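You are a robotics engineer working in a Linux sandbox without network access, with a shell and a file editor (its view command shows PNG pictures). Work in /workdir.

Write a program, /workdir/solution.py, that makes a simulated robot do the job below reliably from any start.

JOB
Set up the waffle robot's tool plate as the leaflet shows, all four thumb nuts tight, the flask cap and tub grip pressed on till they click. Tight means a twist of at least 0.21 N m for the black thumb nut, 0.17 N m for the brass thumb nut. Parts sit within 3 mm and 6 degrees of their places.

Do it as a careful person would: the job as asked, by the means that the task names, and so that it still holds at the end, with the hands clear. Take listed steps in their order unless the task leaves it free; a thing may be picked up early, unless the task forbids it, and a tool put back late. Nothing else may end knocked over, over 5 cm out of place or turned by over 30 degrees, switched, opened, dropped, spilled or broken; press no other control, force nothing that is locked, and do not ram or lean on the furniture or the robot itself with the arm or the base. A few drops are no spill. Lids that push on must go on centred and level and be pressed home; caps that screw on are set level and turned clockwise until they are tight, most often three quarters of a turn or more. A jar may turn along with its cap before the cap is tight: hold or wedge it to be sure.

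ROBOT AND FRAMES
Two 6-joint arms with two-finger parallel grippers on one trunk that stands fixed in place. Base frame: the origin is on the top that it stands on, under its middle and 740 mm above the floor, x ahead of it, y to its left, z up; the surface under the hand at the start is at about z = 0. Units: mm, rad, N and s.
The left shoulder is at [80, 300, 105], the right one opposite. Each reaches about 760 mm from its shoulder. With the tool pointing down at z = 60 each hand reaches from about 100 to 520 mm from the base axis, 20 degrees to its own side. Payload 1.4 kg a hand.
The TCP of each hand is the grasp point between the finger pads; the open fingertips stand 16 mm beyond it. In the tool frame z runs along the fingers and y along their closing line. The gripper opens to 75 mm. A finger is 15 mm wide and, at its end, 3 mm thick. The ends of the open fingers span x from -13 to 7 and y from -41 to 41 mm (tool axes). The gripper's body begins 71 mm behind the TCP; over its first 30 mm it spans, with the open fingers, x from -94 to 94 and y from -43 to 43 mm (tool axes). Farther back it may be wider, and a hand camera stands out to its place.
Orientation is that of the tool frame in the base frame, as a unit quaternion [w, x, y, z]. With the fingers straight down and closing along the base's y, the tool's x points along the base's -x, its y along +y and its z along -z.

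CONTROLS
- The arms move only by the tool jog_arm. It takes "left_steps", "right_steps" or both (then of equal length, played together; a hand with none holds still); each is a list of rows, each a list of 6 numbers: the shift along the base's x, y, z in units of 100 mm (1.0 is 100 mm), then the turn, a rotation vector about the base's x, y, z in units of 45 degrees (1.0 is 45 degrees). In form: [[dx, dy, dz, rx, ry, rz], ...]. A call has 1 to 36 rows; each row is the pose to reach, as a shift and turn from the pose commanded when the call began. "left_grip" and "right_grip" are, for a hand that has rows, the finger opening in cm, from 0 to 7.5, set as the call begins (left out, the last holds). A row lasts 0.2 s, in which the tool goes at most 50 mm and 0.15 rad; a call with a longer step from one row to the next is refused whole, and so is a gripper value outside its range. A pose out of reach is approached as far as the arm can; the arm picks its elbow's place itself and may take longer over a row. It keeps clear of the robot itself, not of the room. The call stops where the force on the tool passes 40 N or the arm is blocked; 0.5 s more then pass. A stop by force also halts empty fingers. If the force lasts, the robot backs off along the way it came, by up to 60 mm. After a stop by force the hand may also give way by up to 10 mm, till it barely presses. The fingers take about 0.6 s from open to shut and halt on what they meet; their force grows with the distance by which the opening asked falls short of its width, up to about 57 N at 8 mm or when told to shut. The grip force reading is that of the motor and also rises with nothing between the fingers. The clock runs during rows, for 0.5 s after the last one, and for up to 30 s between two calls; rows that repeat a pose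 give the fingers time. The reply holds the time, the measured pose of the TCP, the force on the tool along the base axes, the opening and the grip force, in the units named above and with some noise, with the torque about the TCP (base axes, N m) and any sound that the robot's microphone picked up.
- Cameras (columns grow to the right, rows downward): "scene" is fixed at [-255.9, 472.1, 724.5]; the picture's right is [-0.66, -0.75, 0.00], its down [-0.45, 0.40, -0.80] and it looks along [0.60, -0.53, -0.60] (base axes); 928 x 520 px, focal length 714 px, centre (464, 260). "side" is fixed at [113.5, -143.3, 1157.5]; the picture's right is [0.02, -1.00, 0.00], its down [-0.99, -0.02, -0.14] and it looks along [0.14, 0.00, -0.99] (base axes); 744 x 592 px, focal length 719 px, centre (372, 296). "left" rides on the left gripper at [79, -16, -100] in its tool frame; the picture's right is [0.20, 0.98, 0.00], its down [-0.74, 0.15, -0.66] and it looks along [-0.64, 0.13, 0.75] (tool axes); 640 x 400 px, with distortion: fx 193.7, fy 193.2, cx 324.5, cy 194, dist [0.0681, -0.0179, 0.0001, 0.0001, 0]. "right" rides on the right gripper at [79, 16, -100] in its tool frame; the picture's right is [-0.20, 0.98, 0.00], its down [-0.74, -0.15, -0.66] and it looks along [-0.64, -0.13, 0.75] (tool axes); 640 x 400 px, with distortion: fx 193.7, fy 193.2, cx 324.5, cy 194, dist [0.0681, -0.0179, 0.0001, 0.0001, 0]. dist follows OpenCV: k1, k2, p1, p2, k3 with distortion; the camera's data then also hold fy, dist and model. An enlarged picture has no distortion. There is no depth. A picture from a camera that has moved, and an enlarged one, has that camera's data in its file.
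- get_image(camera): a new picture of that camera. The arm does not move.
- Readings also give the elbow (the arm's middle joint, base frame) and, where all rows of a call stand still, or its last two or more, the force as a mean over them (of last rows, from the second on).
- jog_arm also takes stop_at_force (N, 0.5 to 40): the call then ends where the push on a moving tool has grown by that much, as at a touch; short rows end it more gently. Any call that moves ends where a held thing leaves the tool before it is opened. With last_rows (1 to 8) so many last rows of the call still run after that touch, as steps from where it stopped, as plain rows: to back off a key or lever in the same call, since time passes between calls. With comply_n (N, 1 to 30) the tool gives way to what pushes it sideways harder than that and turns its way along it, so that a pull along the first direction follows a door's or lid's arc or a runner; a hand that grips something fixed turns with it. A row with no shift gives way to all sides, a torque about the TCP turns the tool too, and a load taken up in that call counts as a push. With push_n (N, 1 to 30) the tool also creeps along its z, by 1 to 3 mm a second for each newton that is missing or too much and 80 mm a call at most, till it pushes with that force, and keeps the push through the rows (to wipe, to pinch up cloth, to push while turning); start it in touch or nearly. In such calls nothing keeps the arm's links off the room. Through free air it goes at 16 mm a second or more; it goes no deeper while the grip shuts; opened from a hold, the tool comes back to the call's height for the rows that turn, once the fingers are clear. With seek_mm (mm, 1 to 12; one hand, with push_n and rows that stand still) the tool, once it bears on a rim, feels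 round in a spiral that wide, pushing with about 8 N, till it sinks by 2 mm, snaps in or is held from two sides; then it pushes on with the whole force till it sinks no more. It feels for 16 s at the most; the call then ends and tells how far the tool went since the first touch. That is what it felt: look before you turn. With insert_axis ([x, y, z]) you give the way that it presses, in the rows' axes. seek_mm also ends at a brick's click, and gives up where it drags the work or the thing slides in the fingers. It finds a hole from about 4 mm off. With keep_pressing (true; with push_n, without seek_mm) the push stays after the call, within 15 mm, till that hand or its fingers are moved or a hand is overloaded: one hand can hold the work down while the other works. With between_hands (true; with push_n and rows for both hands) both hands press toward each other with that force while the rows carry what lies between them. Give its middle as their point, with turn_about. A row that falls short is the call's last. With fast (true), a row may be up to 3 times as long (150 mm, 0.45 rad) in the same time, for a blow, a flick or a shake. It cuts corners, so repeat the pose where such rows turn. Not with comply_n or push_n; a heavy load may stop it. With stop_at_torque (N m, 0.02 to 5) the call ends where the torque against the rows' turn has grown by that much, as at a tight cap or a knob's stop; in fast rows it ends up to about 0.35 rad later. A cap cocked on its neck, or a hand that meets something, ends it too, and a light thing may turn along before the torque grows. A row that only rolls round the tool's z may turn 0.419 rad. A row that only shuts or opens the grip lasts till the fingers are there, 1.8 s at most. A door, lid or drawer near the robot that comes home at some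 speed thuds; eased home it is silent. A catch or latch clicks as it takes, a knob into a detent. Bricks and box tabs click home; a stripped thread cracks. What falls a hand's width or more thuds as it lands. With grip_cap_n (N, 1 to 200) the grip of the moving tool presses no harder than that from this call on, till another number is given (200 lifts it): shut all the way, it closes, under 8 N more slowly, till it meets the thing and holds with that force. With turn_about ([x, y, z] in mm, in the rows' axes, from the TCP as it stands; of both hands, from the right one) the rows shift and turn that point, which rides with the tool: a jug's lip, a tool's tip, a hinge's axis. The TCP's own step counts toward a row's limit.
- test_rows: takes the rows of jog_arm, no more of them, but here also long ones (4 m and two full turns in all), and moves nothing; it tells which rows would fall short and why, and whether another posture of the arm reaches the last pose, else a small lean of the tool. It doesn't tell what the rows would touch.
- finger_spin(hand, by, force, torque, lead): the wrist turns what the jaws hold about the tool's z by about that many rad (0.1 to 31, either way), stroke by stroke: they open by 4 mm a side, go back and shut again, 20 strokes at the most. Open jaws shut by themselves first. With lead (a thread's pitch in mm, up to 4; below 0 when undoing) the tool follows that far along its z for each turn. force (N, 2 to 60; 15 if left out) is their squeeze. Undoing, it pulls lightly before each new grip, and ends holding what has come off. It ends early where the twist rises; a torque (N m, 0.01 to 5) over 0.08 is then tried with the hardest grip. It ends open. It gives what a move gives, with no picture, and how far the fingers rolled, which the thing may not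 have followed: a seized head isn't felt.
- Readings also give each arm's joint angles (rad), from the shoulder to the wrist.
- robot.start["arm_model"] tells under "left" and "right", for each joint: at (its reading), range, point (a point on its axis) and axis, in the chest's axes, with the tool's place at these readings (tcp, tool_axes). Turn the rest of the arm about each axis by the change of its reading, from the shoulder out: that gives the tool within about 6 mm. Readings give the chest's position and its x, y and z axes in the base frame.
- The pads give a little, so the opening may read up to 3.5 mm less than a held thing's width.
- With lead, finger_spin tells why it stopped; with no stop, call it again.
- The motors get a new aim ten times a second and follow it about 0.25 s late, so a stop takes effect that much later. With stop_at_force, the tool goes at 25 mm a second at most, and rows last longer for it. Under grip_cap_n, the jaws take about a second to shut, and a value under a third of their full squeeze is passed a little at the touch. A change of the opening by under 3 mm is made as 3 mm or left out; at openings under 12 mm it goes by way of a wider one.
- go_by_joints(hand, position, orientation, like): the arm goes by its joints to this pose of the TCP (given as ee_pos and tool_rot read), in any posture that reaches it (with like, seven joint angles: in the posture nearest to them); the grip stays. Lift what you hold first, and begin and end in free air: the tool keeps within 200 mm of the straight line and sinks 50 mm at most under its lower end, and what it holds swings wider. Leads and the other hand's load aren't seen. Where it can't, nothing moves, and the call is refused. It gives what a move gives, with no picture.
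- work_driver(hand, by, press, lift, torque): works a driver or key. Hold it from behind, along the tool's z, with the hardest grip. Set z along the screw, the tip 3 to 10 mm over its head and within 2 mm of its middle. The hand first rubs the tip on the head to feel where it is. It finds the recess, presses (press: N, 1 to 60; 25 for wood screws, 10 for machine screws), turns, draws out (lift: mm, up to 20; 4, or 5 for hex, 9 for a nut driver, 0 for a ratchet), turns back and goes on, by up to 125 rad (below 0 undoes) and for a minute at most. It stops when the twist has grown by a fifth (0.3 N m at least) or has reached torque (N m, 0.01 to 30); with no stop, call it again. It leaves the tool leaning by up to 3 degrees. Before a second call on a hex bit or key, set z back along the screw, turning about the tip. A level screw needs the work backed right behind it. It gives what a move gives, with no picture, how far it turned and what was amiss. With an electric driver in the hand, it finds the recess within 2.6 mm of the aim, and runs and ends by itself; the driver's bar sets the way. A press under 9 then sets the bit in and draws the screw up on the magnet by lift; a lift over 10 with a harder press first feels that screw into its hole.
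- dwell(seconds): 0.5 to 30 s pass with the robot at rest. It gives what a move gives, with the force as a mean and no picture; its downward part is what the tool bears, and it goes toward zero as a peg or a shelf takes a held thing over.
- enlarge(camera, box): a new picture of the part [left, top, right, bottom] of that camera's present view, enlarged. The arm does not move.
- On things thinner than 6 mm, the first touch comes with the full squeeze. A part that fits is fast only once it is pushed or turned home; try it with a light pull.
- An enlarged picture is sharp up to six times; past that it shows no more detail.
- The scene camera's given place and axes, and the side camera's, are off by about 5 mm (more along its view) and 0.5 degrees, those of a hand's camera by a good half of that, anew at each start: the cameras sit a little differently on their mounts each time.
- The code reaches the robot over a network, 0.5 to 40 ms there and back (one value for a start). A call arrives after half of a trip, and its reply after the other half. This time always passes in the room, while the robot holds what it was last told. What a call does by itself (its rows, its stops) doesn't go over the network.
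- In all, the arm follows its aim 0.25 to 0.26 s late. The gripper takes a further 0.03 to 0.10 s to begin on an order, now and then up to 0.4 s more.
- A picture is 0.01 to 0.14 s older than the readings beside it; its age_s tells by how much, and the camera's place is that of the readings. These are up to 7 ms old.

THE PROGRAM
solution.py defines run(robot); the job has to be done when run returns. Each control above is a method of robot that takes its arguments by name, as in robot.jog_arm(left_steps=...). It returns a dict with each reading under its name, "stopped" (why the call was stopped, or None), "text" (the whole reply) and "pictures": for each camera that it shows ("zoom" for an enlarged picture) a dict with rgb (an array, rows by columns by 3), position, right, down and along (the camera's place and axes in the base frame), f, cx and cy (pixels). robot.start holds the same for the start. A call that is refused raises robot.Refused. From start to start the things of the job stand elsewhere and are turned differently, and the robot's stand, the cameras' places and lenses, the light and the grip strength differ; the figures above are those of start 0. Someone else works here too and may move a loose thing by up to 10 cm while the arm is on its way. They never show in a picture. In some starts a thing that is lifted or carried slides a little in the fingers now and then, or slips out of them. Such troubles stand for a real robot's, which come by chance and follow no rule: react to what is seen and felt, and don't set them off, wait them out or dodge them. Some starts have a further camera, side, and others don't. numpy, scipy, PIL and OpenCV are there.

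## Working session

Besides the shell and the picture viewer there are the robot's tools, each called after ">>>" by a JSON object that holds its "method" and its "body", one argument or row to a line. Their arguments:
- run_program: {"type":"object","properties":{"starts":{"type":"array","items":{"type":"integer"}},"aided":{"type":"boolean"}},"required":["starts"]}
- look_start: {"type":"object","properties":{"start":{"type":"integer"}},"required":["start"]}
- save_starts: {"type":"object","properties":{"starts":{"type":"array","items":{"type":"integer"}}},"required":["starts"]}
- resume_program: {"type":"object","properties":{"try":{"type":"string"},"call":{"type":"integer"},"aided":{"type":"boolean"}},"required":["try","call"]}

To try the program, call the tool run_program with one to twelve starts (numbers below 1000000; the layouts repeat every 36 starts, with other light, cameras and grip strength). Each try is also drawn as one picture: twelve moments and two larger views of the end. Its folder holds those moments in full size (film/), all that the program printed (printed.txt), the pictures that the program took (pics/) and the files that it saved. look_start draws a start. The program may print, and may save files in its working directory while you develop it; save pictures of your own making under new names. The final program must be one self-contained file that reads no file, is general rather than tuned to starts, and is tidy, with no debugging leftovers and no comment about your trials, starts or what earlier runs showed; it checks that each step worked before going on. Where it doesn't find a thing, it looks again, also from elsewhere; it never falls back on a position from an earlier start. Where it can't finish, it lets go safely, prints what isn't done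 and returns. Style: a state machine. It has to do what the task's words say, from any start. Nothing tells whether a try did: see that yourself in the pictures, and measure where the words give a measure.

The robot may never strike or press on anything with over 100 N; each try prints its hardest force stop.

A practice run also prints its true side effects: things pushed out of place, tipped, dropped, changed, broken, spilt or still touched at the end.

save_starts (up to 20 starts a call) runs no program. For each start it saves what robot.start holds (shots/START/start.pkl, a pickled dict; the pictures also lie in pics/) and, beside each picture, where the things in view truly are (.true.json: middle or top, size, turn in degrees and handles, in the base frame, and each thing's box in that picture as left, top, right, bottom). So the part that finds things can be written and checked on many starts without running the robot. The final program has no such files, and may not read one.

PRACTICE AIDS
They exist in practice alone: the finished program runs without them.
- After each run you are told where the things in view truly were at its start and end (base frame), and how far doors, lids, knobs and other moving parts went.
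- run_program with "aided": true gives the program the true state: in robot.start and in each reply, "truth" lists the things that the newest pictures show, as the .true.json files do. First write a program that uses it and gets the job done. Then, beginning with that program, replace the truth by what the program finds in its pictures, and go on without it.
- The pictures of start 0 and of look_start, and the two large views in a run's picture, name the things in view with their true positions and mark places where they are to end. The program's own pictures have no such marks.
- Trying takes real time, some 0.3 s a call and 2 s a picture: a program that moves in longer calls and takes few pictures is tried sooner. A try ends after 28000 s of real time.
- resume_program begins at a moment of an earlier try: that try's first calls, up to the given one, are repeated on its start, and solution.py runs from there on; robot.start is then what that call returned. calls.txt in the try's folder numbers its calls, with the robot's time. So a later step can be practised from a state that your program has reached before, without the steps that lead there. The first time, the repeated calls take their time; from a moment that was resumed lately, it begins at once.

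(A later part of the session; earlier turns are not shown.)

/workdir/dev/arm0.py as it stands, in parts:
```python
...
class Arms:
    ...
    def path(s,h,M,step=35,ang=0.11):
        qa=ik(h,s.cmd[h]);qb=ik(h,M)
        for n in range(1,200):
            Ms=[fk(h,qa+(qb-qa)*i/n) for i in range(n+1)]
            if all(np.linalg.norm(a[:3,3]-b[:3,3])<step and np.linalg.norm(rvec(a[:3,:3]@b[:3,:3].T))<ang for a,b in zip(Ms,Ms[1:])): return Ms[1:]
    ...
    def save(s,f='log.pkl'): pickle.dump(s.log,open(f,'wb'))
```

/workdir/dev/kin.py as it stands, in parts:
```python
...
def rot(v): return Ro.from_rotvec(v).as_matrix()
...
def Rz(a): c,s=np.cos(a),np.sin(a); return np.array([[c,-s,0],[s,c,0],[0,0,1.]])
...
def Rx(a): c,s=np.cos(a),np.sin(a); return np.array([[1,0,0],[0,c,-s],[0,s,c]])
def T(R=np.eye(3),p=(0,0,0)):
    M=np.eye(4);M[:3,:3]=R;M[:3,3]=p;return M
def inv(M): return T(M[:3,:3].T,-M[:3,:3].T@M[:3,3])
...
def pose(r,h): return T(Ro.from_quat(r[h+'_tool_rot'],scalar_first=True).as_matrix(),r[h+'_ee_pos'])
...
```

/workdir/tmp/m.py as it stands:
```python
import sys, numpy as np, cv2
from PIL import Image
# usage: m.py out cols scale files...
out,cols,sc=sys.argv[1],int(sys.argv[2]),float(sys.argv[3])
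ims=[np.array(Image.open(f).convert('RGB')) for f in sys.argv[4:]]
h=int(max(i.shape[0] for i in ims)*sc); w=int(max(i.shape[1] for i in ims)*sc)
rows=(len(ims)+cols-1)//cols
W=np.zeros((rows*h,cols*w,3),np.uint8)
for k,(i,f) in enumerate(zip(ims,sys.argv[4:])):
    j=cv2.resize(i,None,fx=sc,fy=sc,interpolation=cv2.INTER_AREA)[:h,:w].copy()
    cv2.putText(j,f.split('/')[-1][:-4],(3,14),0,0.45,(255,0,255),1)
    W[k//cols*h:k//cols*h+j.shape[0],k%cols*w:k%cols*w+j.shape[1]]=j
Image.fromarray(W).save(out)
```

```bash
cd /workdir; D=runs/005_start0; ls $D; head -14 $D/printed.txt; ls $D/pics | grep png | head -12 | tr '\n' ' '; cat $D/pics/007_zoom.json $D/pics/008_zoom.json $D/pics/006_left.json; head -12 $D/calls.txt; python3 tmp/m.py tmp/a.png 3 1 $(ls $D/pics/*.png | sed -n '7,12p')
```

```text
calls.txt
film
film.png
log.pkl
pics
printed.txt
solution.py
/workdir/runs/005_start0 2
-139.0
left [322.36  -3.86 120.09] err [-0.46 -0.64  1.01] [-0.39  0.02 -0.2 ] dq [ 0.04 -0.15  0.09 -0.11 -0.3  -0.3 ] F [-4.4, 3.4, -1.9] [-0.06, 0.0, -0.03]
left [ 227.92 -130.42  142.15] err [1.18 0.22 1.15] [-0.04 -0.17  0.45] dq [ 0.04  0.07 -0.31  0.15  0.27  0.32] F [-0.6, 1.0, -0.3] [-0.01, -0.04, 0.03]
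left [241.18 -99.05 136.63] err [-0.78 -0.05 -0.83] [ 0.1   0.22 -0.57] dq [-0.01  0.22 -0.05  0.08 -0.3  -0.5 ] F [1.3, -3.4, 1.6] [0.02, 0.06, -0.05]
left [321.21 -53.47 130.65] err [ 0.69  1.37 -2.25] [ 0.39 -0.08 -0.4 ] dq [-0.02  0.05  0.44 -0.21  0.21 -0.46] F [4.1, -4.6, 2.0] [0.08, 0.0, 0.05]
left [260.24   7.47 163.08] err [ 0.46  0.33 -0.88] [ 0.26 -0.08  0.35] dq [ 0.06  0.06  0.06 -0.04  0.23  0.32] F [-0.8, 1.9, -2.7] [0.02, -0.05, 0.04]
left [ 296.3  -137.86  111.17] err [ 0.4  -0.14 -0.77] [ 0.02 -0.1  -0.29] dq [ 0.    0.12 -0.04 -0.11 -0.11 -0.33] F [-0.7, 2.3, -1.7] [-0.02, 0.02, -0.04]
left [292.54 -60.76 111.85] err [-0.94 -1.44  0.45] [-0.4  -0.06  0.25] dq [-0.06 -0.2   0.34 -0.49 -0.12  0.27] F [-3.2, 4.7, -2.4] [-0.06, 0.01, 0.01]
left [235.04  -0.14 147.8 ] err [-0.04  0.44 -0.6 ] [ 0.21  0.18 -0.22] dq [ 0.11  0.26 -0.22  0.24 -0.17 -0.29] F [0.0, 0.8, -1.4] [0.03, 0.02, -0.04]
left [410.83 -50.04 157.01] err [ 0.17 -1.06  0.49] [-0.14 -0.04 -0.16] dq [-0.11  0.19 -0.36  0.03 -0.11 -0.09] F [-5.3, 5.8, -2.9] [-0.01, 0.0, -0.04]
left [262.63 -55.43 129.45] err [ 1.07 -0.07 -0.75] [ 0.22 -0.27 -0.2 ] dq [-0.02  0.17 -0.14 -0.08  0.36 -0.19] F [2.7, -6.0, 1.4] [0.07, 0.02, -0.03]
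left [314.55 -49.   155.01] err [-0.85  0.9  -1.31] [0.5  0.1  0.32] dq [-0.08  0.03  0.2   0.16  0.3   0.28] F [1.6, -1.8, -1.1] [0.03, 0.0, 0.05]
left [253.32 -14.34 121.01] err [ 0.18 -1.16 -0.11] [-0.43  0.14 -0.21] dq [ 0.03  0.09 -0.08 -0.24 -0.33 -0.27] F [2.2, -1.6, 1.3] [-0.02, 0.04, -0.01]
000_left.png 000_right.png 000_scene.png 000_side.png 004_scene.png 005_side.png 008_left.png 009_zoom.png 010_zoom.png 013_left.png 015_left.png 018_left.png 1 3.4 s jog_arm
2 6.8 s jog_arm
3 6.8 s get_image
4 6.8 s get_image
5 12.6 s jog_arm
6 12.6 s get_image
7 12.6 s enlarge
8 12.7 s enlarge
9 19.2 s jog_arm
10 19.2 s get_image
11 24.0 s jog_arm
12 24.0 s get_imagecat: runs/005_start0/pics/007_zoom.json: No such file or directory
cat: runs/005_start0/pics/008_zoom.json: No such file or directory
cat: runs/005_start0/pics/006_left.json: No such file or directory
```

View /workdir/tmp/a.png

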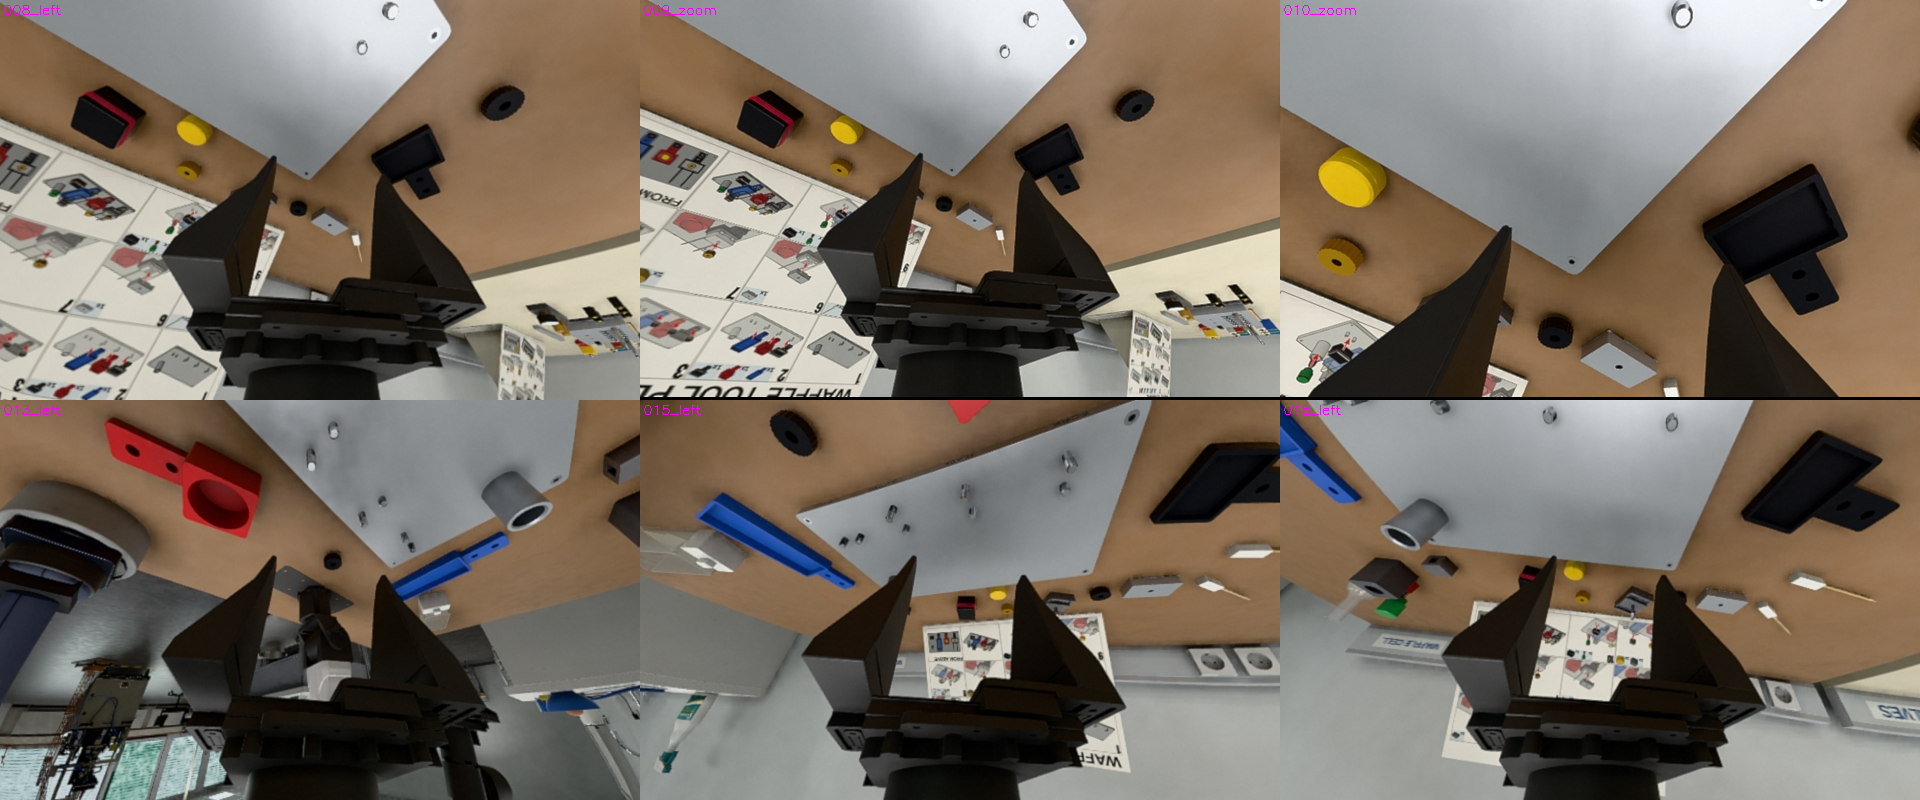

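```bash
cd /workdir && cat > dev/rect.py <<'EOF'
# rectified views with a mm grid, for reading off dimensions
import json,sys,numpy as np,cv2
from PIL import Image
sys.path.insert(0,'dev')
from kin import *
def load(f):
    c=json.load(open(f+'.json')); c['rgb']=np.array(Image.open(f+'.png').convert('RGB')); return c
def proj(c,P):
    d=P-np.array(c['position']); z=d@np.array(c['along'])
    return np.stack([c['cx']+c['f']*(d@np.array(c['right']))/z,c['cy']+c['f']*(d@np.array(c['down']))/z],-1)
def back(c,u,v,z):
    d=np.array(c['along'])+np.array(c['right'])*(u-c['cx'])/c['f']+np.array(c['down'])*(v-c['cy'])/c['f']
    return np.array(c['position'])+d*(z-c['position'][2])/d[2]
if __name__=='__main__':
    np.set_printoptions(precision=1,suppress=True)
    D='runs/004_start0/pics/'
    def B(n,u,v,z,side=True):
        k=n-19 if side else n-3; cols=4 if side else 3; w,h,sc=(491,390,.66) if side else (631,353,.68)
        return back(load(D+f'{n:03d}_zoom'),(u-k%cols*w)/sc,(v-k//cols*h)/sc,z)
    pts={'scrNL':B(30,1754,998,10),'scrNR':B(32,848,1392,10),'scrFR':B(33,1308,1258,10),'scrFL':B(24,935,735,10),
      'pin1':B(30,1853,903,22),'stud1':B(30,1848,965,32),'pin2':B(31,210,1292,22),'stud2':B(31,207,1353,32),'pin3':B(31,421,1296,22),'stud3':B(31,421,1357,32),
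      'p4':B(32,734,1301,22),'p5':B(32,799,1302,22),'tube':B(33,1239,1336,62),'cNL':B(30,1729,1023,10),'cFR':B(33,1333,1236,10)}
    c=(pts['scrNL']+pts['scrFR']+pts['scrNR']+pts['scrFL'])/4; d=pts['scrNR']+pts['scrFR']-pts['scrNL']-pts['scrFL']; a=np.arctan2(d[1],d[0])
    print(c,np.degrees(a))
    for k,v in pts.items(): print(k,Rz(-a)@(v-c))
    print('grip',B(28,797,975,20),'stand',B(29,1273,907,56), 'dock holes',B(19,153,154,10),B(19,214,170,10))
EOF
python3 dev/rect.py; D=runs/004_start0/pics; python3 - <<'EOF'
from PIL import Image
import numpy as np, cv2
D='/workdir/runs/004_start0/pics/'
def cr(n,x,y,w=330,h=290):
    im=np.array(Image.open(D+f'{n:03d}_zoom.png').convert('RGB'))[y:y+h,x:x+w]
    im=(255*(im/255.)**0.7).astype(np.uint8)
    return cv2.resize(im,(495,435),interpolation=cv2.INTER_CUBIC)
a=[cr(6,350,200),cr(22,220,140),cr(8,300,190),cr(24,170,130)]
b=[cr(11,480,110),cr(12,420,150),cr(10,230,200),cr(9,320,210)]
Image.fromarray(np.vstack([np.hstack(a),np.hstack(b)])).save('/workdir/tmp/a.png')
EOF
```

```text
[ 320.7 -150.3   10. ] -90.20804300729687
scrNL [-165.2  -90.3    0. ]
scrNR [165.2 -90.2   0. ]
scrFR [165.2  90.2   0. ]
scrFL [-165.1   90.3    0. ]
pin1 [-125.2  -52.3   12. ]
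stud1 [-125.3  -78.6   22. ]
pin2 [-34.8 -52.7  12. ]
stud2 [-35.2 -78.6  22. ]
pin3 [ 50.2 -52.6  12. ]
stud3 [ 50.  -78.5  22. ]
p4 [117.6 -55.5  12. ]
p5 [143.7 -55.4  12. ]
tube [130.2  44.6  52. ]
cNL [-175.  -100.6    0. ]
cFR [175.5  99.7   0. ]
grip [ 467.4 -343.5   20. ] stand [ 497.2 -449.5   56. ] dock holes [330.  164.9  10. ] [323.7 139.6  10. ]
```

View /workdir/tmp/a.png

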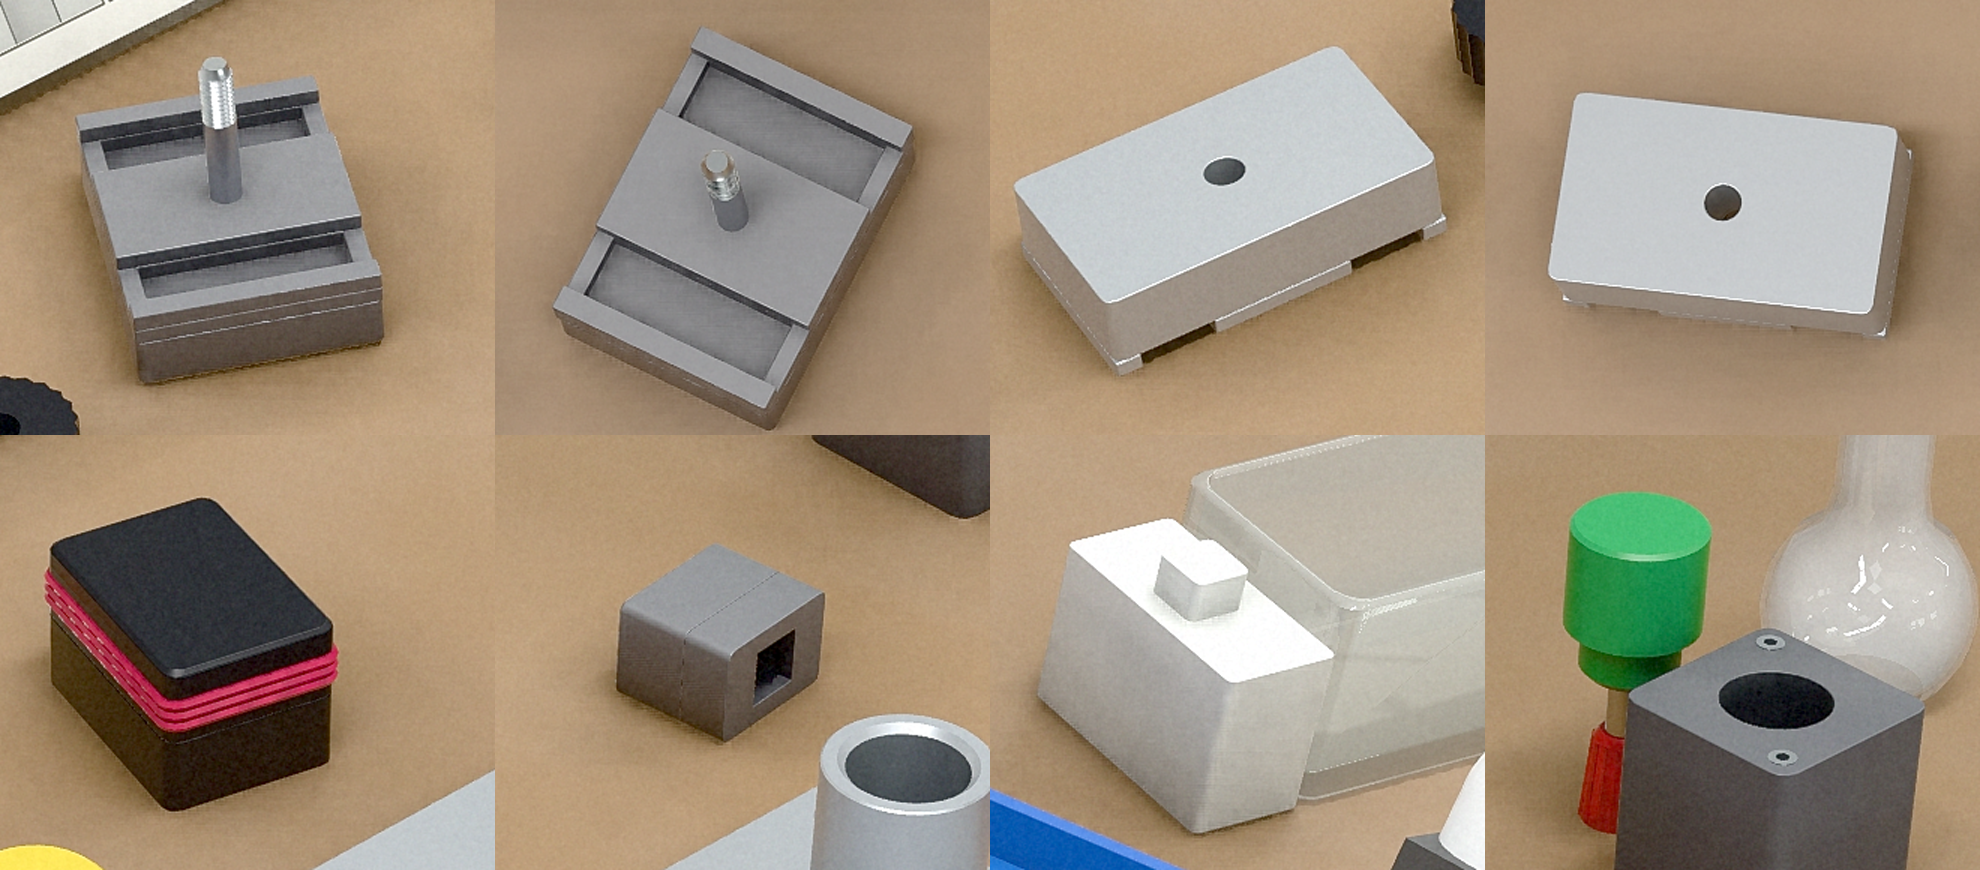

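```bash
cd /workdir && cat > dev/vis.py <<'EOF'
import numpy as np, cv2
from kin import *
UP=np.array([0.,0,1])
def outline(x,y,w,l,r,step):
    """Points, tangents and outward normals round a rounded rectangle."""
    P,N=[],[]
    for k in range(4):
        a=k*np.pi/2; n=np.array([np.cos(a),np.sin(a)]); t=np.array([-n[1],n[0]])
        out,run=((w/2,l/2-r),(l/2,w/2-r))[k%2]
        if run>1e-3:
            m=max(2,int(round(2*run/step)))
            for s in (np.arange(m)+.5)/m*2-1: P.append(n*out+t*run*s);N.append(n)
        m=int(round(r*np.pi/2/step)) if run>1e-3 else max(3,int(round(r*np.pi/2/step)))
        for b in a+(np.arange(m)+.5)/max(m,1)*np.pi/2:
            d=np.array([np.cos(b),np.sin(b)]);P.append(n*(out-r)+t*run+r*d);N.append(d)
    P=np.array(P)+(x,y);N=np.array(N)
    return P,N
class Shape:
    def __init__(s,step=2.0):
        s.step=step;s.E=[];s.S=[];s.solids=[];s.balls=[];s.fixed=None
    def ring(s,x,y,w,l,r,z,kind,keep=None,step=None,nom=None):
        P,N=outline(x,y,w,l,r,step or s.step)
        P=np.c_[P,np.full(len(P),z)];N=np.c_[N,np.zeros(len(N))];Tn=np.cross(UP,N)
        side,face,both={'top':(1,1,0),'foot':(1,-1,0),'rim':(-1,1,0),'floor':(-1,1,1),'clear':(0,0,0),'mark':(0,1,1)}[kind]
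        A=N*side if side else N*0+UP*(1 if face else 0)
        E=np.c_[P,Tn,A,N*0+UP*face,np.full(len(P),both)]
        s.E.append(E if keep is None else E[keep(P[:,0],P[:,1])])
    def line(s,a,b,n1,n2,both=0):
        a=np.array(a,float);b=np.array(b,float);L=np.linalg.norm(b-a);m=max(2,int(round(L/s.step)))
        s.E.append(np.array([np.r_[a+(b-a)*(i+.5)/m,(b-a)/L,n1,n2,both] for i in range(m)]))
    def flank(s,x,y,r0,r1,z0,z1,quad=(0,0),axis=2):
        m=max(2,int(round((z1-z0)/s.step)))
        for u in (np.arange(m)+.5)/m: s.S.append([x,y,z0+(z1-z0)*u,r0+(r1-r0)*u,(r1-r0)/(z1-z0),*quad,axis])
    def solid(s,x,y,w,l,z0,z1,r=0):
        H=[[0,0,1,z1],[0,0,-1,-z0]]
        for k in range(12):
            a=k*np.pi/6;c,d=np.cos(a),np.sin(a)
            H.append([c,d,0,c*x+d*y+abs(c)*(w/2-r)+abs(d)*(l/2-r)+r*(1 if k%3==0 and w>2*r else .97)])
        s.solids.append(H)
    def block(s,x,y,w,l,z0,z1,r=0.5,top=True,foot=True,keep=None,solid=True,corners=((1,1),(1,-1),(-1,1),(-1,-1))):
        if top: s.ring(x,y,w,l,r,z1,'top',keep)
        if foot: s.ring(x,y,w,l,r,z0,'foot',keep)
        for i,j in corners:
            if z1-z0>2.5: s.flank(x+i*(w/2-r),y+j*(l/2-r),r,r,z0,z1,(i,j))
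        if solid: s.solid(x,y,w,l,z0,z1,r)
    def disc(s,x,y,d,z,kind): s.ring(x,y,d,d,d/2,z,kind)
    def rod(s,x,y,d,z0,z1,top=True,foot=True,solid=True):
        if top: s.disc(x,y,d,z1,'top')
        if foot: s.disc(x,y,d,z0,'foot')
        s.flank(x,y,d/2,d/2,z0,z1)
        if solid: s.solid(x,y,d,d,z0,z1,d/2)
    def tray(s,x,y,w,l,h,r,wall,floor):
        s.block(x,y,w,l,0,h,r,solid=False)
        s.ring(x,y,w-2*wall,l-2*wall,0.3,h,'rim');s.ring(x,y,w-2*wall,l-2*wall,0.3,floor,'floor')
        s.solid(x,y,w,l,0,floor,r)
        for i in (1,-1):
            s.solid(x+i*(w-wall)/2,y,wall,l-2*r,0,h);s.solid(x,y+i*(l-wall)/2,w-2*r,wall,0,h)
    def done(s):
        s.E=np.vstack(s.E);s.S=np.array(s.S).reshape(-1,8);s.solids=np.array(s.solids,float).reshape(-1,14,4)
        s.mid=(s.E[:,:3].min(0)+s.E[:,:3].max(0))/2
        s.radius=np.linalg.norm(s.E[:,:3]-s.mid,axis=1).max()+3
        return s
    def edges(s,eye):
        """Edge points and tangents facing an eye given in the shape's own frame; with ids."""
        E=s.E;V=eye-E[:,:3];V/=np.linalg.norm(V,axis=1)[:,None]
        a=(V*E[:,6:9]).sum(1);b=(V*E[:,9:12]).sum(1)
        ok=np.where(E[:,12]>0,np.minimum(a,b)>0.08,(np.maximum(a,b)>0.05)|~E[:,6:12].any(1))
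        P=[E[:,:3]];Tn=[E[:,3:6]];OK=[ok]
        if len(s.S):
            S=s.S;sw=S[:,7]==1
            e=np.where(sw[:,None],eye[[0,2,1]],eye);d=e-S[:,:3];D=np.hypot(d[:,0],d[:,1])
            c=(S[:,3]+S[:,4]*d[:,2])/np.maximum(D,1e-6);base=np.arctan2(d[:,1],d[:,0])
            for sg in (1,-1):
                an=base+sg*np.arccos(np.clip(c,-1,1));n=np.c_[np.cos(an),np.sin(an)]
                p=np.c_[S[:,:2]+n*S[:,3:4],S[:,2]];t=np.c_[n*S[:,4:5],np.ones(len(S))];t/=np.linalg.norm(t,axis=1)[:,None]
                P.append(np.where(sw[:,None],p[:,[0,2,1]],p));Tn.append(np.where(sw[:,None],t[:,[0,2,1]],t))
                OK.append((abs(c)<.97)&(n[:,0]*S[:,5]>=0)&(n[:,1]*S[:,6]>=0))
        for z,r,lo,hi in s.balls:
            c=np.array([0,0,z]);d=eye-c;D=np.linalg.norm(d);d/=D
            u=np.cross(d,(.01,.02,1));u/=np.linalg.norm(u);v=np.cross(d,u)
            an=np.linspace(0,2*np.pi,64,endpoint=False)[:,None];n=u*np.cos(an)+v*np.sin(an)
            p=c+d*r*r/D+n*r*np.sqrt(1-(r/D)**2)
            P.append(p);Tn.append(np.cross(d,n));OK.append((p[:,2]>lo)&(p[:,2]<hi))
        return np.vstack(P),np.vstack(Tn),np.concatenate(OK)
    def hides(s,P,eye,shrink=0.3):
        """Which sight lines from the points to the eye (own frame) pass through the shape."""
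        out=np.zeros(len(P),bool)
        if not len(s.solids): return out
        V=eye-P;t=np.clip(((s.mid-P)*V).sum(1)/(V*V).sum(1),0,1)
        k=np.nonzero(np.linalg.norm(P+V*t[:,None]-s.mid,axis=1)<s.radius)[0]
        if not len(k): return out
        H=s.solids.reshape(-1,4)
        num=H[:,3]-shrink-P[k]@H[:,:3].T;den=V[k]@H[:,:3].T
        den=np.where(abs(den)<1e-9,1e-9,den);t=num/den
        lo=np.where(den<0,t,0).reshape(len(k),-1,14).max(2);hi=np.where(den>0,t,1).reshape(len(k),-1,14).min(2)
        out[k]=(lo<hi).any(1);return out
def apply(M,P): return P@M[:3,:3].T+M[:3,3]
class View:
    def __init__(s,pic):
        s.pose=T(np.array([pic['right'],pic['down'],pic['along']],float).T,pic['position'])
        u,_,vt=np.linalg.svd(s.pose[:3,:3]);s.pose[:3,:3]=u@vt
        s.f=pic['f'];s.c=np.array([pic['cx'],pic['cy']],float)-OFF;rgb=pic['rgb']
        if 'dist' in pic:
            K=np.array([[s.f,0,s.c[0]],[0,pic['fy'],s.c[1]],[0,0,1]]);K2=K.copy();K2[1,1]=s.f
            rgb=cv2.undistort(rgb,K,np.array(pic['dist']),None,K2)
        s.rgb=rgb;s.h,s.w=rgb.shape[:2];s.img=rgb.astype(np.float32);s.blur={};s.mask=None
    def soft(s,sig):
        if sig not in s.blur: s.blur[sig]=cv2.GaussianBlur(s.img,(0,0),sig)
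        return s.blur[sig]
    @property
    def eye(s): return s.pose[:3,3]
    def project(s,P):
        C=(P-s.eye)@s.pose[:3,:3];z=np.maximum(C[...,2],1e-3)
        return C[...,:2]/z[...,None]*s.f+s.c,z
    def inside(s,uv,m=2):
        ok=(uv[...,0]>m)&(uv[...,1]>m)&(uv[...,0]<s.w-1-m)&(uv[...,1]<s.h-1-m)
        if s.mask is not None:
            k=np.clip(uv,0,[s.w-1,s.h-1]).astype(int);ok&=s.mask[k[...,1],k[...,0]]==0
        return ok
    def ray(s,uv): return np.concatenate([(np.asarray(uv,float)-s.c)/s.f,np.ones(np.shape(uv)[:-1]+(1,))],-1)@s.pose[:3,:3].T
    def ground(s,uv,z):
        d=s.ray(uv);return s.eye+d*((z-s.eye[2])/d[...,2:3])
OFF=0.5
def visible(view,shape,M,others=()):
    eye=apply(inv(M),view.eye);P,Tn,ok=shape.edges(eye)
    W=apply(M,P);uv,z=view.project(W);ok&=view.inside(uv)&(z>20)
    k=np.nonzero(ok)[0]
    k=k[~shape.hides(P[k],eye)]
    for sh,O in others:
        if len(k):
            I=inv(O);k=k[~sh.hides(apply(I,W[k]),apply(I,view.eye),-0.3)]
    return W[k],Tn[k]@M[:3,:3].T,k
def normals(view,P,Tn):
    uv,z=view.project(P);t=view.project(P+Tn*.1)[0]-uv;L=np.linalg.norm(t,axis=1);t/=L[:,None]+1e-9
    n=np.c_[-t[:,1],t[:,0]];R=view.pose[:3,:3]
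    g=(n@R[:,:2].T*view.f-((uv-view.c)*n).sum(1)[:,None]*R[:,2])/z[:,None]
    return uv,t,n,g,L*10*z/view.f
def sense(view,uv,t,n,reach):
    """Offset along the normal to the likeliest edge within reach (px), and its strength."""
    sig=0.7 if reach<5 else 1.2 if reach<12 else 2.0;img=view.soft(sig)
    st=0.5 if reach<5 else 1.0 if reach<12 else 2.0
    m=int(np.ceil(reach/st))+2;o=np.arange(-m,m+1)*st;prof=0
    for a in (-1.5,0,1.5):
        Q=(uv[:,None]+n[:,None]*o[None,:,None]+t[:,None]*a*sig).astype(np.float32)
        prof=prof+cv2.remap(img,Q[...,0],Q[...,1],cv2.INTER_LINEAR,borderMode=cv2.BORDER_REPLICATE)/3
    G=np.linalg.norm(prof[:,2:]-prof[:,:-2],axis=2)/(2*st)*(sig+.6);o=o[1:-1]
    lum=prof[:,1:-1].mean(2)
    a,b,c=G[:,:-2],G[:,1:-1],G[:,2:];o=o[1:-1]
    S=b/(lum[:,1:-1]*.05+4.0);S=S*S/(S*S+1)
    val=np.where((b>=a)&(b>c),S*(b/(b.max(1,keepdims=True)+1e-6))**.3*np.exp(-.5*(o/(.6*reach))**2),0)
    j=val.argmax(1);i=np.arange(len(uv));a,b,c=a[i,j],b[i,j],c[i,j]
    return o[j]+st*np.clip(.5*(a-c)/np.minimum(a-2*b+c,-1e-6),-.5,.5),np.where(val[i,j]>0,S[i,j],0)
def twist(d,c): R=rot(d[3:]);return T(R,c-R@c+d[:3])
def draw(view,items,gamma=.75,sc=1):
    im=(255*(view.rgb/255.)**gamma).astype(np.uint8);im=cv2.resize(im,None,fx=sc,fy=sc,interpolation=cv2.INTER_CUBIC)
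    for i,(sh,M) in enumerate(items):
        P,Tn,_=visible(view,sh,M,[o for j,o in enumerate(items) if j!=i])
        for u in view.project(P)[0]: cv2.circle(im,tuple(int(round(x*16)) for x in (u+.5)*sc-.5),12,(0,255,255),-1,cv2.LINE_AA,4)
    return im
EOF
cat > dev/mod0.py <<'EOF'
from vis import *
D0=dict(
 plate=dict(w=350,l=200,h=10,r=6,sy=-78.5,py=-52.5,x1=-125,x2=-35,x3=50,sd=8,sh=32,ph=22,qx=130.5,qy=-55.5,qs=26,qh=24,qd=8,tx=130,ty=45,td=30,ti=23,th=62,sx=165,sxy=90),
 dock=dict(w=70,l=54,h=12,wall=4,floor=4,tl=55,tw=30,th=10,hy=-68,hs=26,hd=9),
 holder=dict(w=58,l=58,h=36,bore=51,floor=4,tl=55,tw=30,th=10,hy=-70,hs=26,hd=9),
 cradle=dict(w=58,l=130,h=16,wall=3,floor=4,tl=55,tw=30,th=10,hy=-106,hs=26,hd=9),
 body=dict(w=60,l=44,h=16,floor=10,lip=13,px=19,pw=13,pl=37,sd=6,sh=45),
 skewer=dict(w=12,l=36,h=12,d=3.5),
 clamp=dict(w=60,l=36,h=16,hd=7,g=2),
 nut=dict(d=27.5,h=16,z=4,cd=18,hd=8.5),
 brass=dict(d=23.5,h=16,z=4,cd=16,hd=6.5),
 cap=dict(d=28.5,h=18,td=26),
 flask=dict(r=24.5,z=22,nd=20,h=92),
 tub=dict(bw=44,bl=22,bh=36,by=50,pw=11,ph=46,w=50,l=98,h=40,y=-12),
 pull=dict(w=48,l=34,h=32,cw=50,cl=36,c0=18,c1=25),
 brush=dict(d=30,h=72,z=48,cd=22,cz=38,bd=16,bt=11,bz=24),
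 grip=dict(w=30,l=20,h=26,sw=12),
 stand=dict(w=46,h=56,hd=24))
def tab(s,d):
    y0=-d['l']/2
    s.block(0,y0-d['tl']/2+2,d['tw'],d['tl']+4,0,d['th'],4,keep=lambda x,y:y<y0-1,corners=((1,-1),(-1,-1)))
    for y in (d['hy'],d['hy']+d['hs']): s.disc(0,y,d['hd'],d['th'],'rim')
def pin(s,x,y,d,z0,z1,ch=1.5):
    s.rod(x,y,d,z0,z1-ch,top=False);s.disc(x,y,d-2*ch,z1,'top');s.solid(x,y,d-2*ch,d-2*ch,z0,z1,d/2-ch)
def make(n,d=None):
    d=d or D0[n];s=Shape(5 if n=='plate' else 2.5 if n in('cradle','tub') else 2)
    if n=='plate':
        h=d['h'];s.block(0,0,d['w'],d['l'],0,h,d['r']);s.step=2
        for x in (d['x1'],d['x2'],d['x3']): pin(s,x,d['sy'],d['sd'],h,d['sh']);pin(s,x,d['py'],d['sd'],h,d['ph'])
        for i in (1,-1):
            pin(s,d['qx']+i*d['qs']/2,d['qy'],d['qd'],h,d['qh'])
            for j in (1,-1): s.disc(i*d['sx'],j*d['sxy'],4.2,h,'mark')
        s.rod(d['tx'],d['ty'],d['td'],h,d['th']);s.disc(d['tx'],d['ty'],d['ti'],d['th']-1.5,'clear')
        s.solids.pop();s.solid(d['tx'],d['ty'],d['td'],d['td'],h,d['th']-1.5,d['td']/2)
    if n in('dock','cradle'): s.tray(0,0,d['w'],d['l'],d['h'],4,d['wall'],d['floor']);tab(s,d)
    if n=='holder': s.block(0,0,d['w'],d['l'],0,d['h'],4);s.disc(0,0,d['bore'],d['h'],'rim');tab(s,d)
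    if n=='body':
        w,l,h=d['w'],d['l'],d['h'];a=d['px']-d['pw']/2;b=d['px']+d['pw']/2
        s.block(0,0,w,l,0,d['floor'],2,top=False);s.block(0,0,2*a,l,d['floor'],h,.3,foot=False,corners=())
        for i in (1,-1):
            s.block(i*(b+w/2)/2,0,w/2-b,l,d['floor'],h,.3,foot=False,corners=((i,1),(i,-1)))
            for j in (1,-1): s.block(i*d['px'],j*(l+d['pl'])/4,d['pw']+2,(l-d['pl'])/2,d['floor'],d['lip'],.1,foot=False,corners=(),keep=lambda x,y:abs(abs(x)-d['px'])<d['pw']/2)
        pin(s,0,0,d['sd'],h,d['sh'],1)
    if n=='skewer':
        s.block(0,0,d['w'],d['l'],0,d['h'],.5);s.step=3;s.flank(0,d['h']/2,d['d']/2,d['d']/2,d['l']/2,92,axis=1)
    if n=='clamp': s.block(0,0,d['w'],d['l'],0,d['h'],2.5,keep=None);s.E[1]=s.E[1][abs(abs(s.E[1][:,0])-19)>7];s.disc(0,0,d['hd'],d['h'],'rim')
    if n in('nut','brass'): s.rod(0,0,d['d'],d['z'],d['h']);s.rod(0,0,d['cd'],0,d['z'],top=False);s.disc(0,0,d['hd'],d['h'],'rim')
    if n=='cap': s.rod(0,0,d['d'],0,d['h']-.5)
    if n=='flask': s.balls.append((d['z'],d['r'],4,d['z']+d['r']-3));s.flank(0,0,d['nd']/2,d['nd']/2,d['z']+d['r']+2,d['h']);s.disc(0,0,d['nd'],d['h'],'clear')
    if n=='tub':
        s.block(0,d['by'],d['bw'],d['bl'],0,d['bh'],2);s.block(0,d['by'],d['pw'],d['pw'],d['bh'],d['ph'],2)
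        s.ring(0,d['y'],d['w'],d['l'],5,d['h'],'clear');s.block(0,d['y'],d['w'],d['l'],0,d['h'],5,top=False,solid=False)
    if n=='pull':
        s.block(0,0,d['w'],d['l'],d['c1'],d['h']-.5,4,foot=False);s.block(0,0,d['w'],d['l'],0,d['c0'],4,top=False)
        s.block(0,0,d['cw'],d['cl'],d['c0'],d['c1'],5)
    if n=='brush':
        s.rod(0,0,d['d'],d['z'],d['h']-.5);s.rod(0,0,d['cd'],d['cz'],d['z'],top=False);s.flank(0,0,d['bd']/2,d['bt']/2,0,d['bz']);s.disc(0,0,d['bd'],0,'foot')
    if n=='grip':
        s.block(0,0,d['w'],d['l'],0,d['h'],2);a=d['sw']/2
        for p,q in (((a,a),(a,-a)),((a,-a),(-a,-a)),((-a,-a),(-a,a)),((-a,a),(a,a))): s.line((*p,0),(*q,0),-UP,-UP)
    if n=='stand': s.block(0,0,d['w'],d['w'],0,d['h'],4);s.disc(0,0,d['hd'],d['h'],'rim')
    return s.done()
NAMES={'fork dock':('dock',27.5),'flask holder':('holder',27.5),'tub cradle':('cradle',27.5),'fork body':('body',0),'fork skewer':('skewer',-44),'fork clamp':('clamp',0),'small flask':('flask',0),'small batter tub':('tub',0),'corded pull block':('pull',0),'oil brush':('brush',0),'black thumb nut':('nut',0),'brass thumb nut':('brass',0),'flask cap':('cap',0)}
def truth_poses(things):
    out=[]
    for t in things:
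        n,dy=NAMES[t['name']];out.append([n,T(Rz(np.radians(t['yaw'])),(*t['centre'][:2],0))@T(p=(0,dy,0))])
    return out
EOF
cat > dev/fit0.py <<'EOF'
import json,glob,pickle,copy,sys
from mod0 import *
from rect import load
from PIL import Image
np.set_printoptions(precision=2,suppress=True,linewidth=200)
def bundle(groups,objs,shapes,reaches,dims=None,free=None,cam_sig=(8,.02),obj_sig=(.5,.01),anchor=None,verbose=False):
    """groups: lists of views that share a camera. objs: [name, pose]."""
    ng,no=len(groups),len(objs);keys=[(n,k) for n in (free or []) for k in dims[n]]
    N=6*ng+3*no+len(keys);tot=np.zeros(N)
    sig=np.r_[np.tile([cam_sig[0]]*3+[cam_sig[1]]*3,ng),np.concatenate([np.array([obj_sig[0],obj_sig[0],obj_sig[1]])*(30 if o[0] in('plate','grip','stand') and obj_sig[0]>.01 else 1) for o in objs]),np.full(len(keys),2.)]
    for reach in reaches:
        H=np.diag(1/sig**2);b=-tot/sig**2;st=[]
        alt={}
        for n,k in keys:
            for e in (1e-3,-1e-3):
                d=dict(dims[n]);d[k]+=e;a=make(n,d)
                if a.E.shape==shapes[n].E.shape and a.S.shape==shapes[n].S.shape: alt[n,k]=(a,e);break
        for gi,g in enumerate(groups):
            for v in g:
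                for oi,(n,M) in enumerate(objs):
                    P,Tn,ids=visible(v,shapes[n],M,[(shapes[m],O) for j,(m,O) in enumerate(objs) if j!=oi])
                    if len(P)<8: continue
                    uv,t,nn,G,fs=normals(v,P,Tn);ppm=v.f/np.median(v.project(P)[1])
                    R=max(2.,reach*ppm);d,S=sense(v,uv,t,nn,R)
                    w=S*(fs>.25)/(1+(d/(.3*R))**2)/(.5**2+(.15*ppm)**2)/4
                    J=np.zeros((len(P),N))
                    J[:,6*gi:6*gi+6]=-np.c_[G,np.cross(P-v.eye,G)]
                    J[:,6*ng+3*oi:6*ng+3*oi+3]=np.c_[G[:,:2],np.cross(P-M[:3,3],G)[:,2]]
                    for ki,(m,k) in enumerate(keys):
                        if m==n and (m,k) in alt:
                            a,e=alt[m,k];J[:,6*ng+3*no+ki]=((apply(M,a.edges(apply(inv(M),v.eye))[0][ids])-P)*G).sum(1)/e
                    H+=J.T@(J*w[:,None]);b+=J.T@(w*d);st.append((w*(d/ppm)**2).sum()/(w.sum()+1e-9))
        x=np.linalg.solve(H,b);tot+=x
        for gi,g in enumerate(groups):
            X=twist(x[6*gi:6*gi+6],g[0].eye.copy())
            for v in g: v.pose=X@v.pose
        for oi,o in enumerate(objs):
            y=x[6*ng+3*oi:6*ng+3*oi+3];o[1]=twist(np.r_[y[:2],0,0,0,y[2]],o[1][:3,3])@o[1]
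        for ki,(n,k) in enumerate(keys): dims[n][k]+=x[6*ng+3*no+ki]
        for n in (free or []): shapes[n]=make(n,dims[n])
        if verbose: print(reach,np.sqrt(np.mean(st)))
    return tot,np.sqrt(np.diag(np.linalg.inv(H))),keys
if __name__=='__main__':
    D='runs/004_start0/pics/'
    groups=[[View(load(D+f'{n:03d}_zoom')) for n in r] for r in (list(range(3,18)),range(19,34))]
    objs=truth_poses(json.load(open('shots/0/pics/000_scene.true.json'))['things'])
    shapes={n:make(n) for n in D0};dims=copy.deepcopy(D0)
    tot,_,_=bundle(groups,objs,shapes,[20,20,15,15,10,10,6,6,4,4,3,2,2,1.5],obj_sig=(.001,.0001),verbose=True)
    print(tot[:12])
    v=groups[1][11];p=v.ground(np.array([(1754-1473)/.66,(998-780)/.66]),10);q=groups[1][14].ground(np.array([(1308-982)/.66,(1258-1170)/.66]),10)
    a=np.arctan2(*(q-p)[[1,0]])-np.arctan2(90,165);objs.append(['plate',T(Rz(a),np.r_[(p+q)[:2]/2,0])])
    p=groups[1][9].ground(np.array([(797-491)/.66,(972-780)/.66]),20);objs.append(['grip',T(Rz(np.radians(-85)),(*p[:2],10))@T(Rx(-np.pi/2))@T(p=(0,0,-13))])
    p=groups[1][10].ground(np.array([(1273-982)/.66,(907-780)/.66]),56);objs.append(['stand',T(Rz(np.radians(-90)),(*p[:2],0))])
    bundle(groups,objs,shapes,[4,4,3,3,2,2])
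    tot,sd,keys=bundle(groups,objs,shapes,[3,3,3,2,2,2,2,1.5,1.5,1,1],dims,list(D0),verbose=True)
    for n in dims: print(n,' '.join(f'{k}={v:.1f}'+('?' if sd[-len(keys)+keys.index((n,k))]>.5 else '') for k,v in dims[n].items()))
    for n,M in objs: print(n,M[:3,3],np.degrees(np.arctan2(M[1,0],M[0,0])))
    pickle.dump((dims,objs,[g[0].pose for g in groups]),open('tmp/fit0.pkl','wb'))
    it=[(shapes[n],M) for n,M in objs]
    for g in groups:
        for i,v in enumerate(g): Image.fromarray(draw(v,it)).save(f'tmp/o_{groups.index(g)}_{i:02d}.png')
EOF
export OMP_NUM_THREADS=1; time python3 dev/fit0.py; python3 tmp/m.py tmp/a.png 3 0.68 tmp/o_0_0[0-35-9].png tmp/o_0_1[34].png tmp/o_0_11.png
```

```text
20 5.573163285188605
20 4.686865405045684
15 3.4800059837175255
15 3.299150323361897
10 2.3891828327711853
10 2.3627489946465494
6 1.5413261041944815
6 1.5326851804241022
4 1.1192029075527608
4 1.1080296885334846
3 0.8754577796183093
2 0.5994636822925832
2 0.58940221989731
1.5 0.4613202169136467
[24.79  6.4  15.08 -0.01  0.02  0.    3.24 -5.05  3.05  0.    0.01  0.  ]
3 0.8306350587239443
3 0.6740974557694048
3 0.5882367003862984
2 0.3752900735452449
2 0.3234676058828406
2 0.2989255108987065
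2 0.2890732580760046
1.5 0.23348607131236118
1.5 0.22828563360199225
1 0.17793412613339493
1 0.17191063830469744
plate w=350.4 l=200.0 h=11.5 r=6.6 sy=-77.9 py=-51.9 x1=-125.1 x2=-34.9 x3=50.3 sd=8.2 sh=33.8 ph=22.6 qx=130.5 qy=-54.9 qs=26.0 qh=25.5 qd=8.2 tx=130.3 ty=45.2 td=31.8 ti=22.9 th=63.3 sx=165.4 sxy=90.1
dock w=70.0 l=54.0 h=11.7 wall=4.2 floor=3.6 tl=55.1 tw=29.9 th=9.7 hy=-67.2 hs=26.0 hd=8.8
holder w=57.8 l=57.6 h=35.9 bore=51.0 floor=4.0? tl=55.1 tw=29.7 th=9.8 hy=-69.1 hs=26.0 hd=9.0
cradle w=58.2 l=130.2 h=15.3 wall=3.2 floor=3.5 tl=55.0 tw=30.0 th=9.2 hy=-105.2 hs=26.0 hd=8.7
body w=57.3 l=43.7 h=23.9 floor=10.0? lip=12.3 px=18.7 pw=13.0 pl=37.2 sd=5.7 sh=50.7
skewer w=12.1 l=36.0 h=10.7 d=2.5
clamp w=60.1 l=36.0 h=15.4 hd=6.8 g=2.0?
nut d=28.1 h=15.6 z=4.6 cd=18.8? hd=8.7
brass d=23.8 h=17.3 z=4.5 cd=17.6 hd=6.6
cap d=29.1 h=17.0 td=26.0?
flask r=23.5 z=25.9 nd=20.9 h=94.9
tub bw=50.4 bl=24.1 bh=35.1 by=48.1? pw=11.9 ph=43.2 w=49.6 l=100.8 h=42.1 y=-12.2?
pull w=50.3 l=36.1 h=31.0 cw=51.4 cl=35.9 c0=24.2 c1=30.2
brush d=29.8 h=70.7 z=46.9 cd=29.6 cz=46.8 bd=16.7 bt=12.4 bz=24.3?
grip w=31.8 l=21.9 h=27.1 sw=12.5
stand w=45.5 h=57.9 hd=24.0
dock [307.67 100.37   0.  ] 166.26452815007138
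holder [148.79 -79.85   0.  ] -162.85047847973715
cradle [ 243.34 -409.16    0.  ] 98.04107697297977
body [503.74 -18.9    0.  ] 154.87889008884187
skewer [416.05 188.68   0.  ] -13.975827323236238
skewer [486.4 186.8   0. ] -38.98601660646961
clamp [475.35 111.86   0.  ] -95.45260198786877
flask [ 544.37 -540.23    0.  ] 49.000000000001116
tub [ 212.78 -540.96    0.  ] -19.217248278145103
pull [ 476.05 -190.13    0.  ] -13.026528156256953
brush [ 542.64 -457.96    0.  ] -128.9999999999985
nut [478.77  48.08   0.  ] -101.00000000000057
nut [215.58 111.66   0.  ] 154.00000000000026
nut [ 157.84 -240.99    0.  ] -20.000000000000142
brass [ 507.21 -110.96    0.  ] -60.000000000000185
cap [ 437.36 -118.      0.  ] -78.00000000000094
plate [ 314.93 -150.17    0.  ] -90.00028658976818
grip [ 450.28 -345.67   10.  ] -83.61907374584811
stand [ 493.42 -449.05    0.  ] -90.13413684393599
real	0m59.694s
user	0m57.450s
sys	0m1.979s
```

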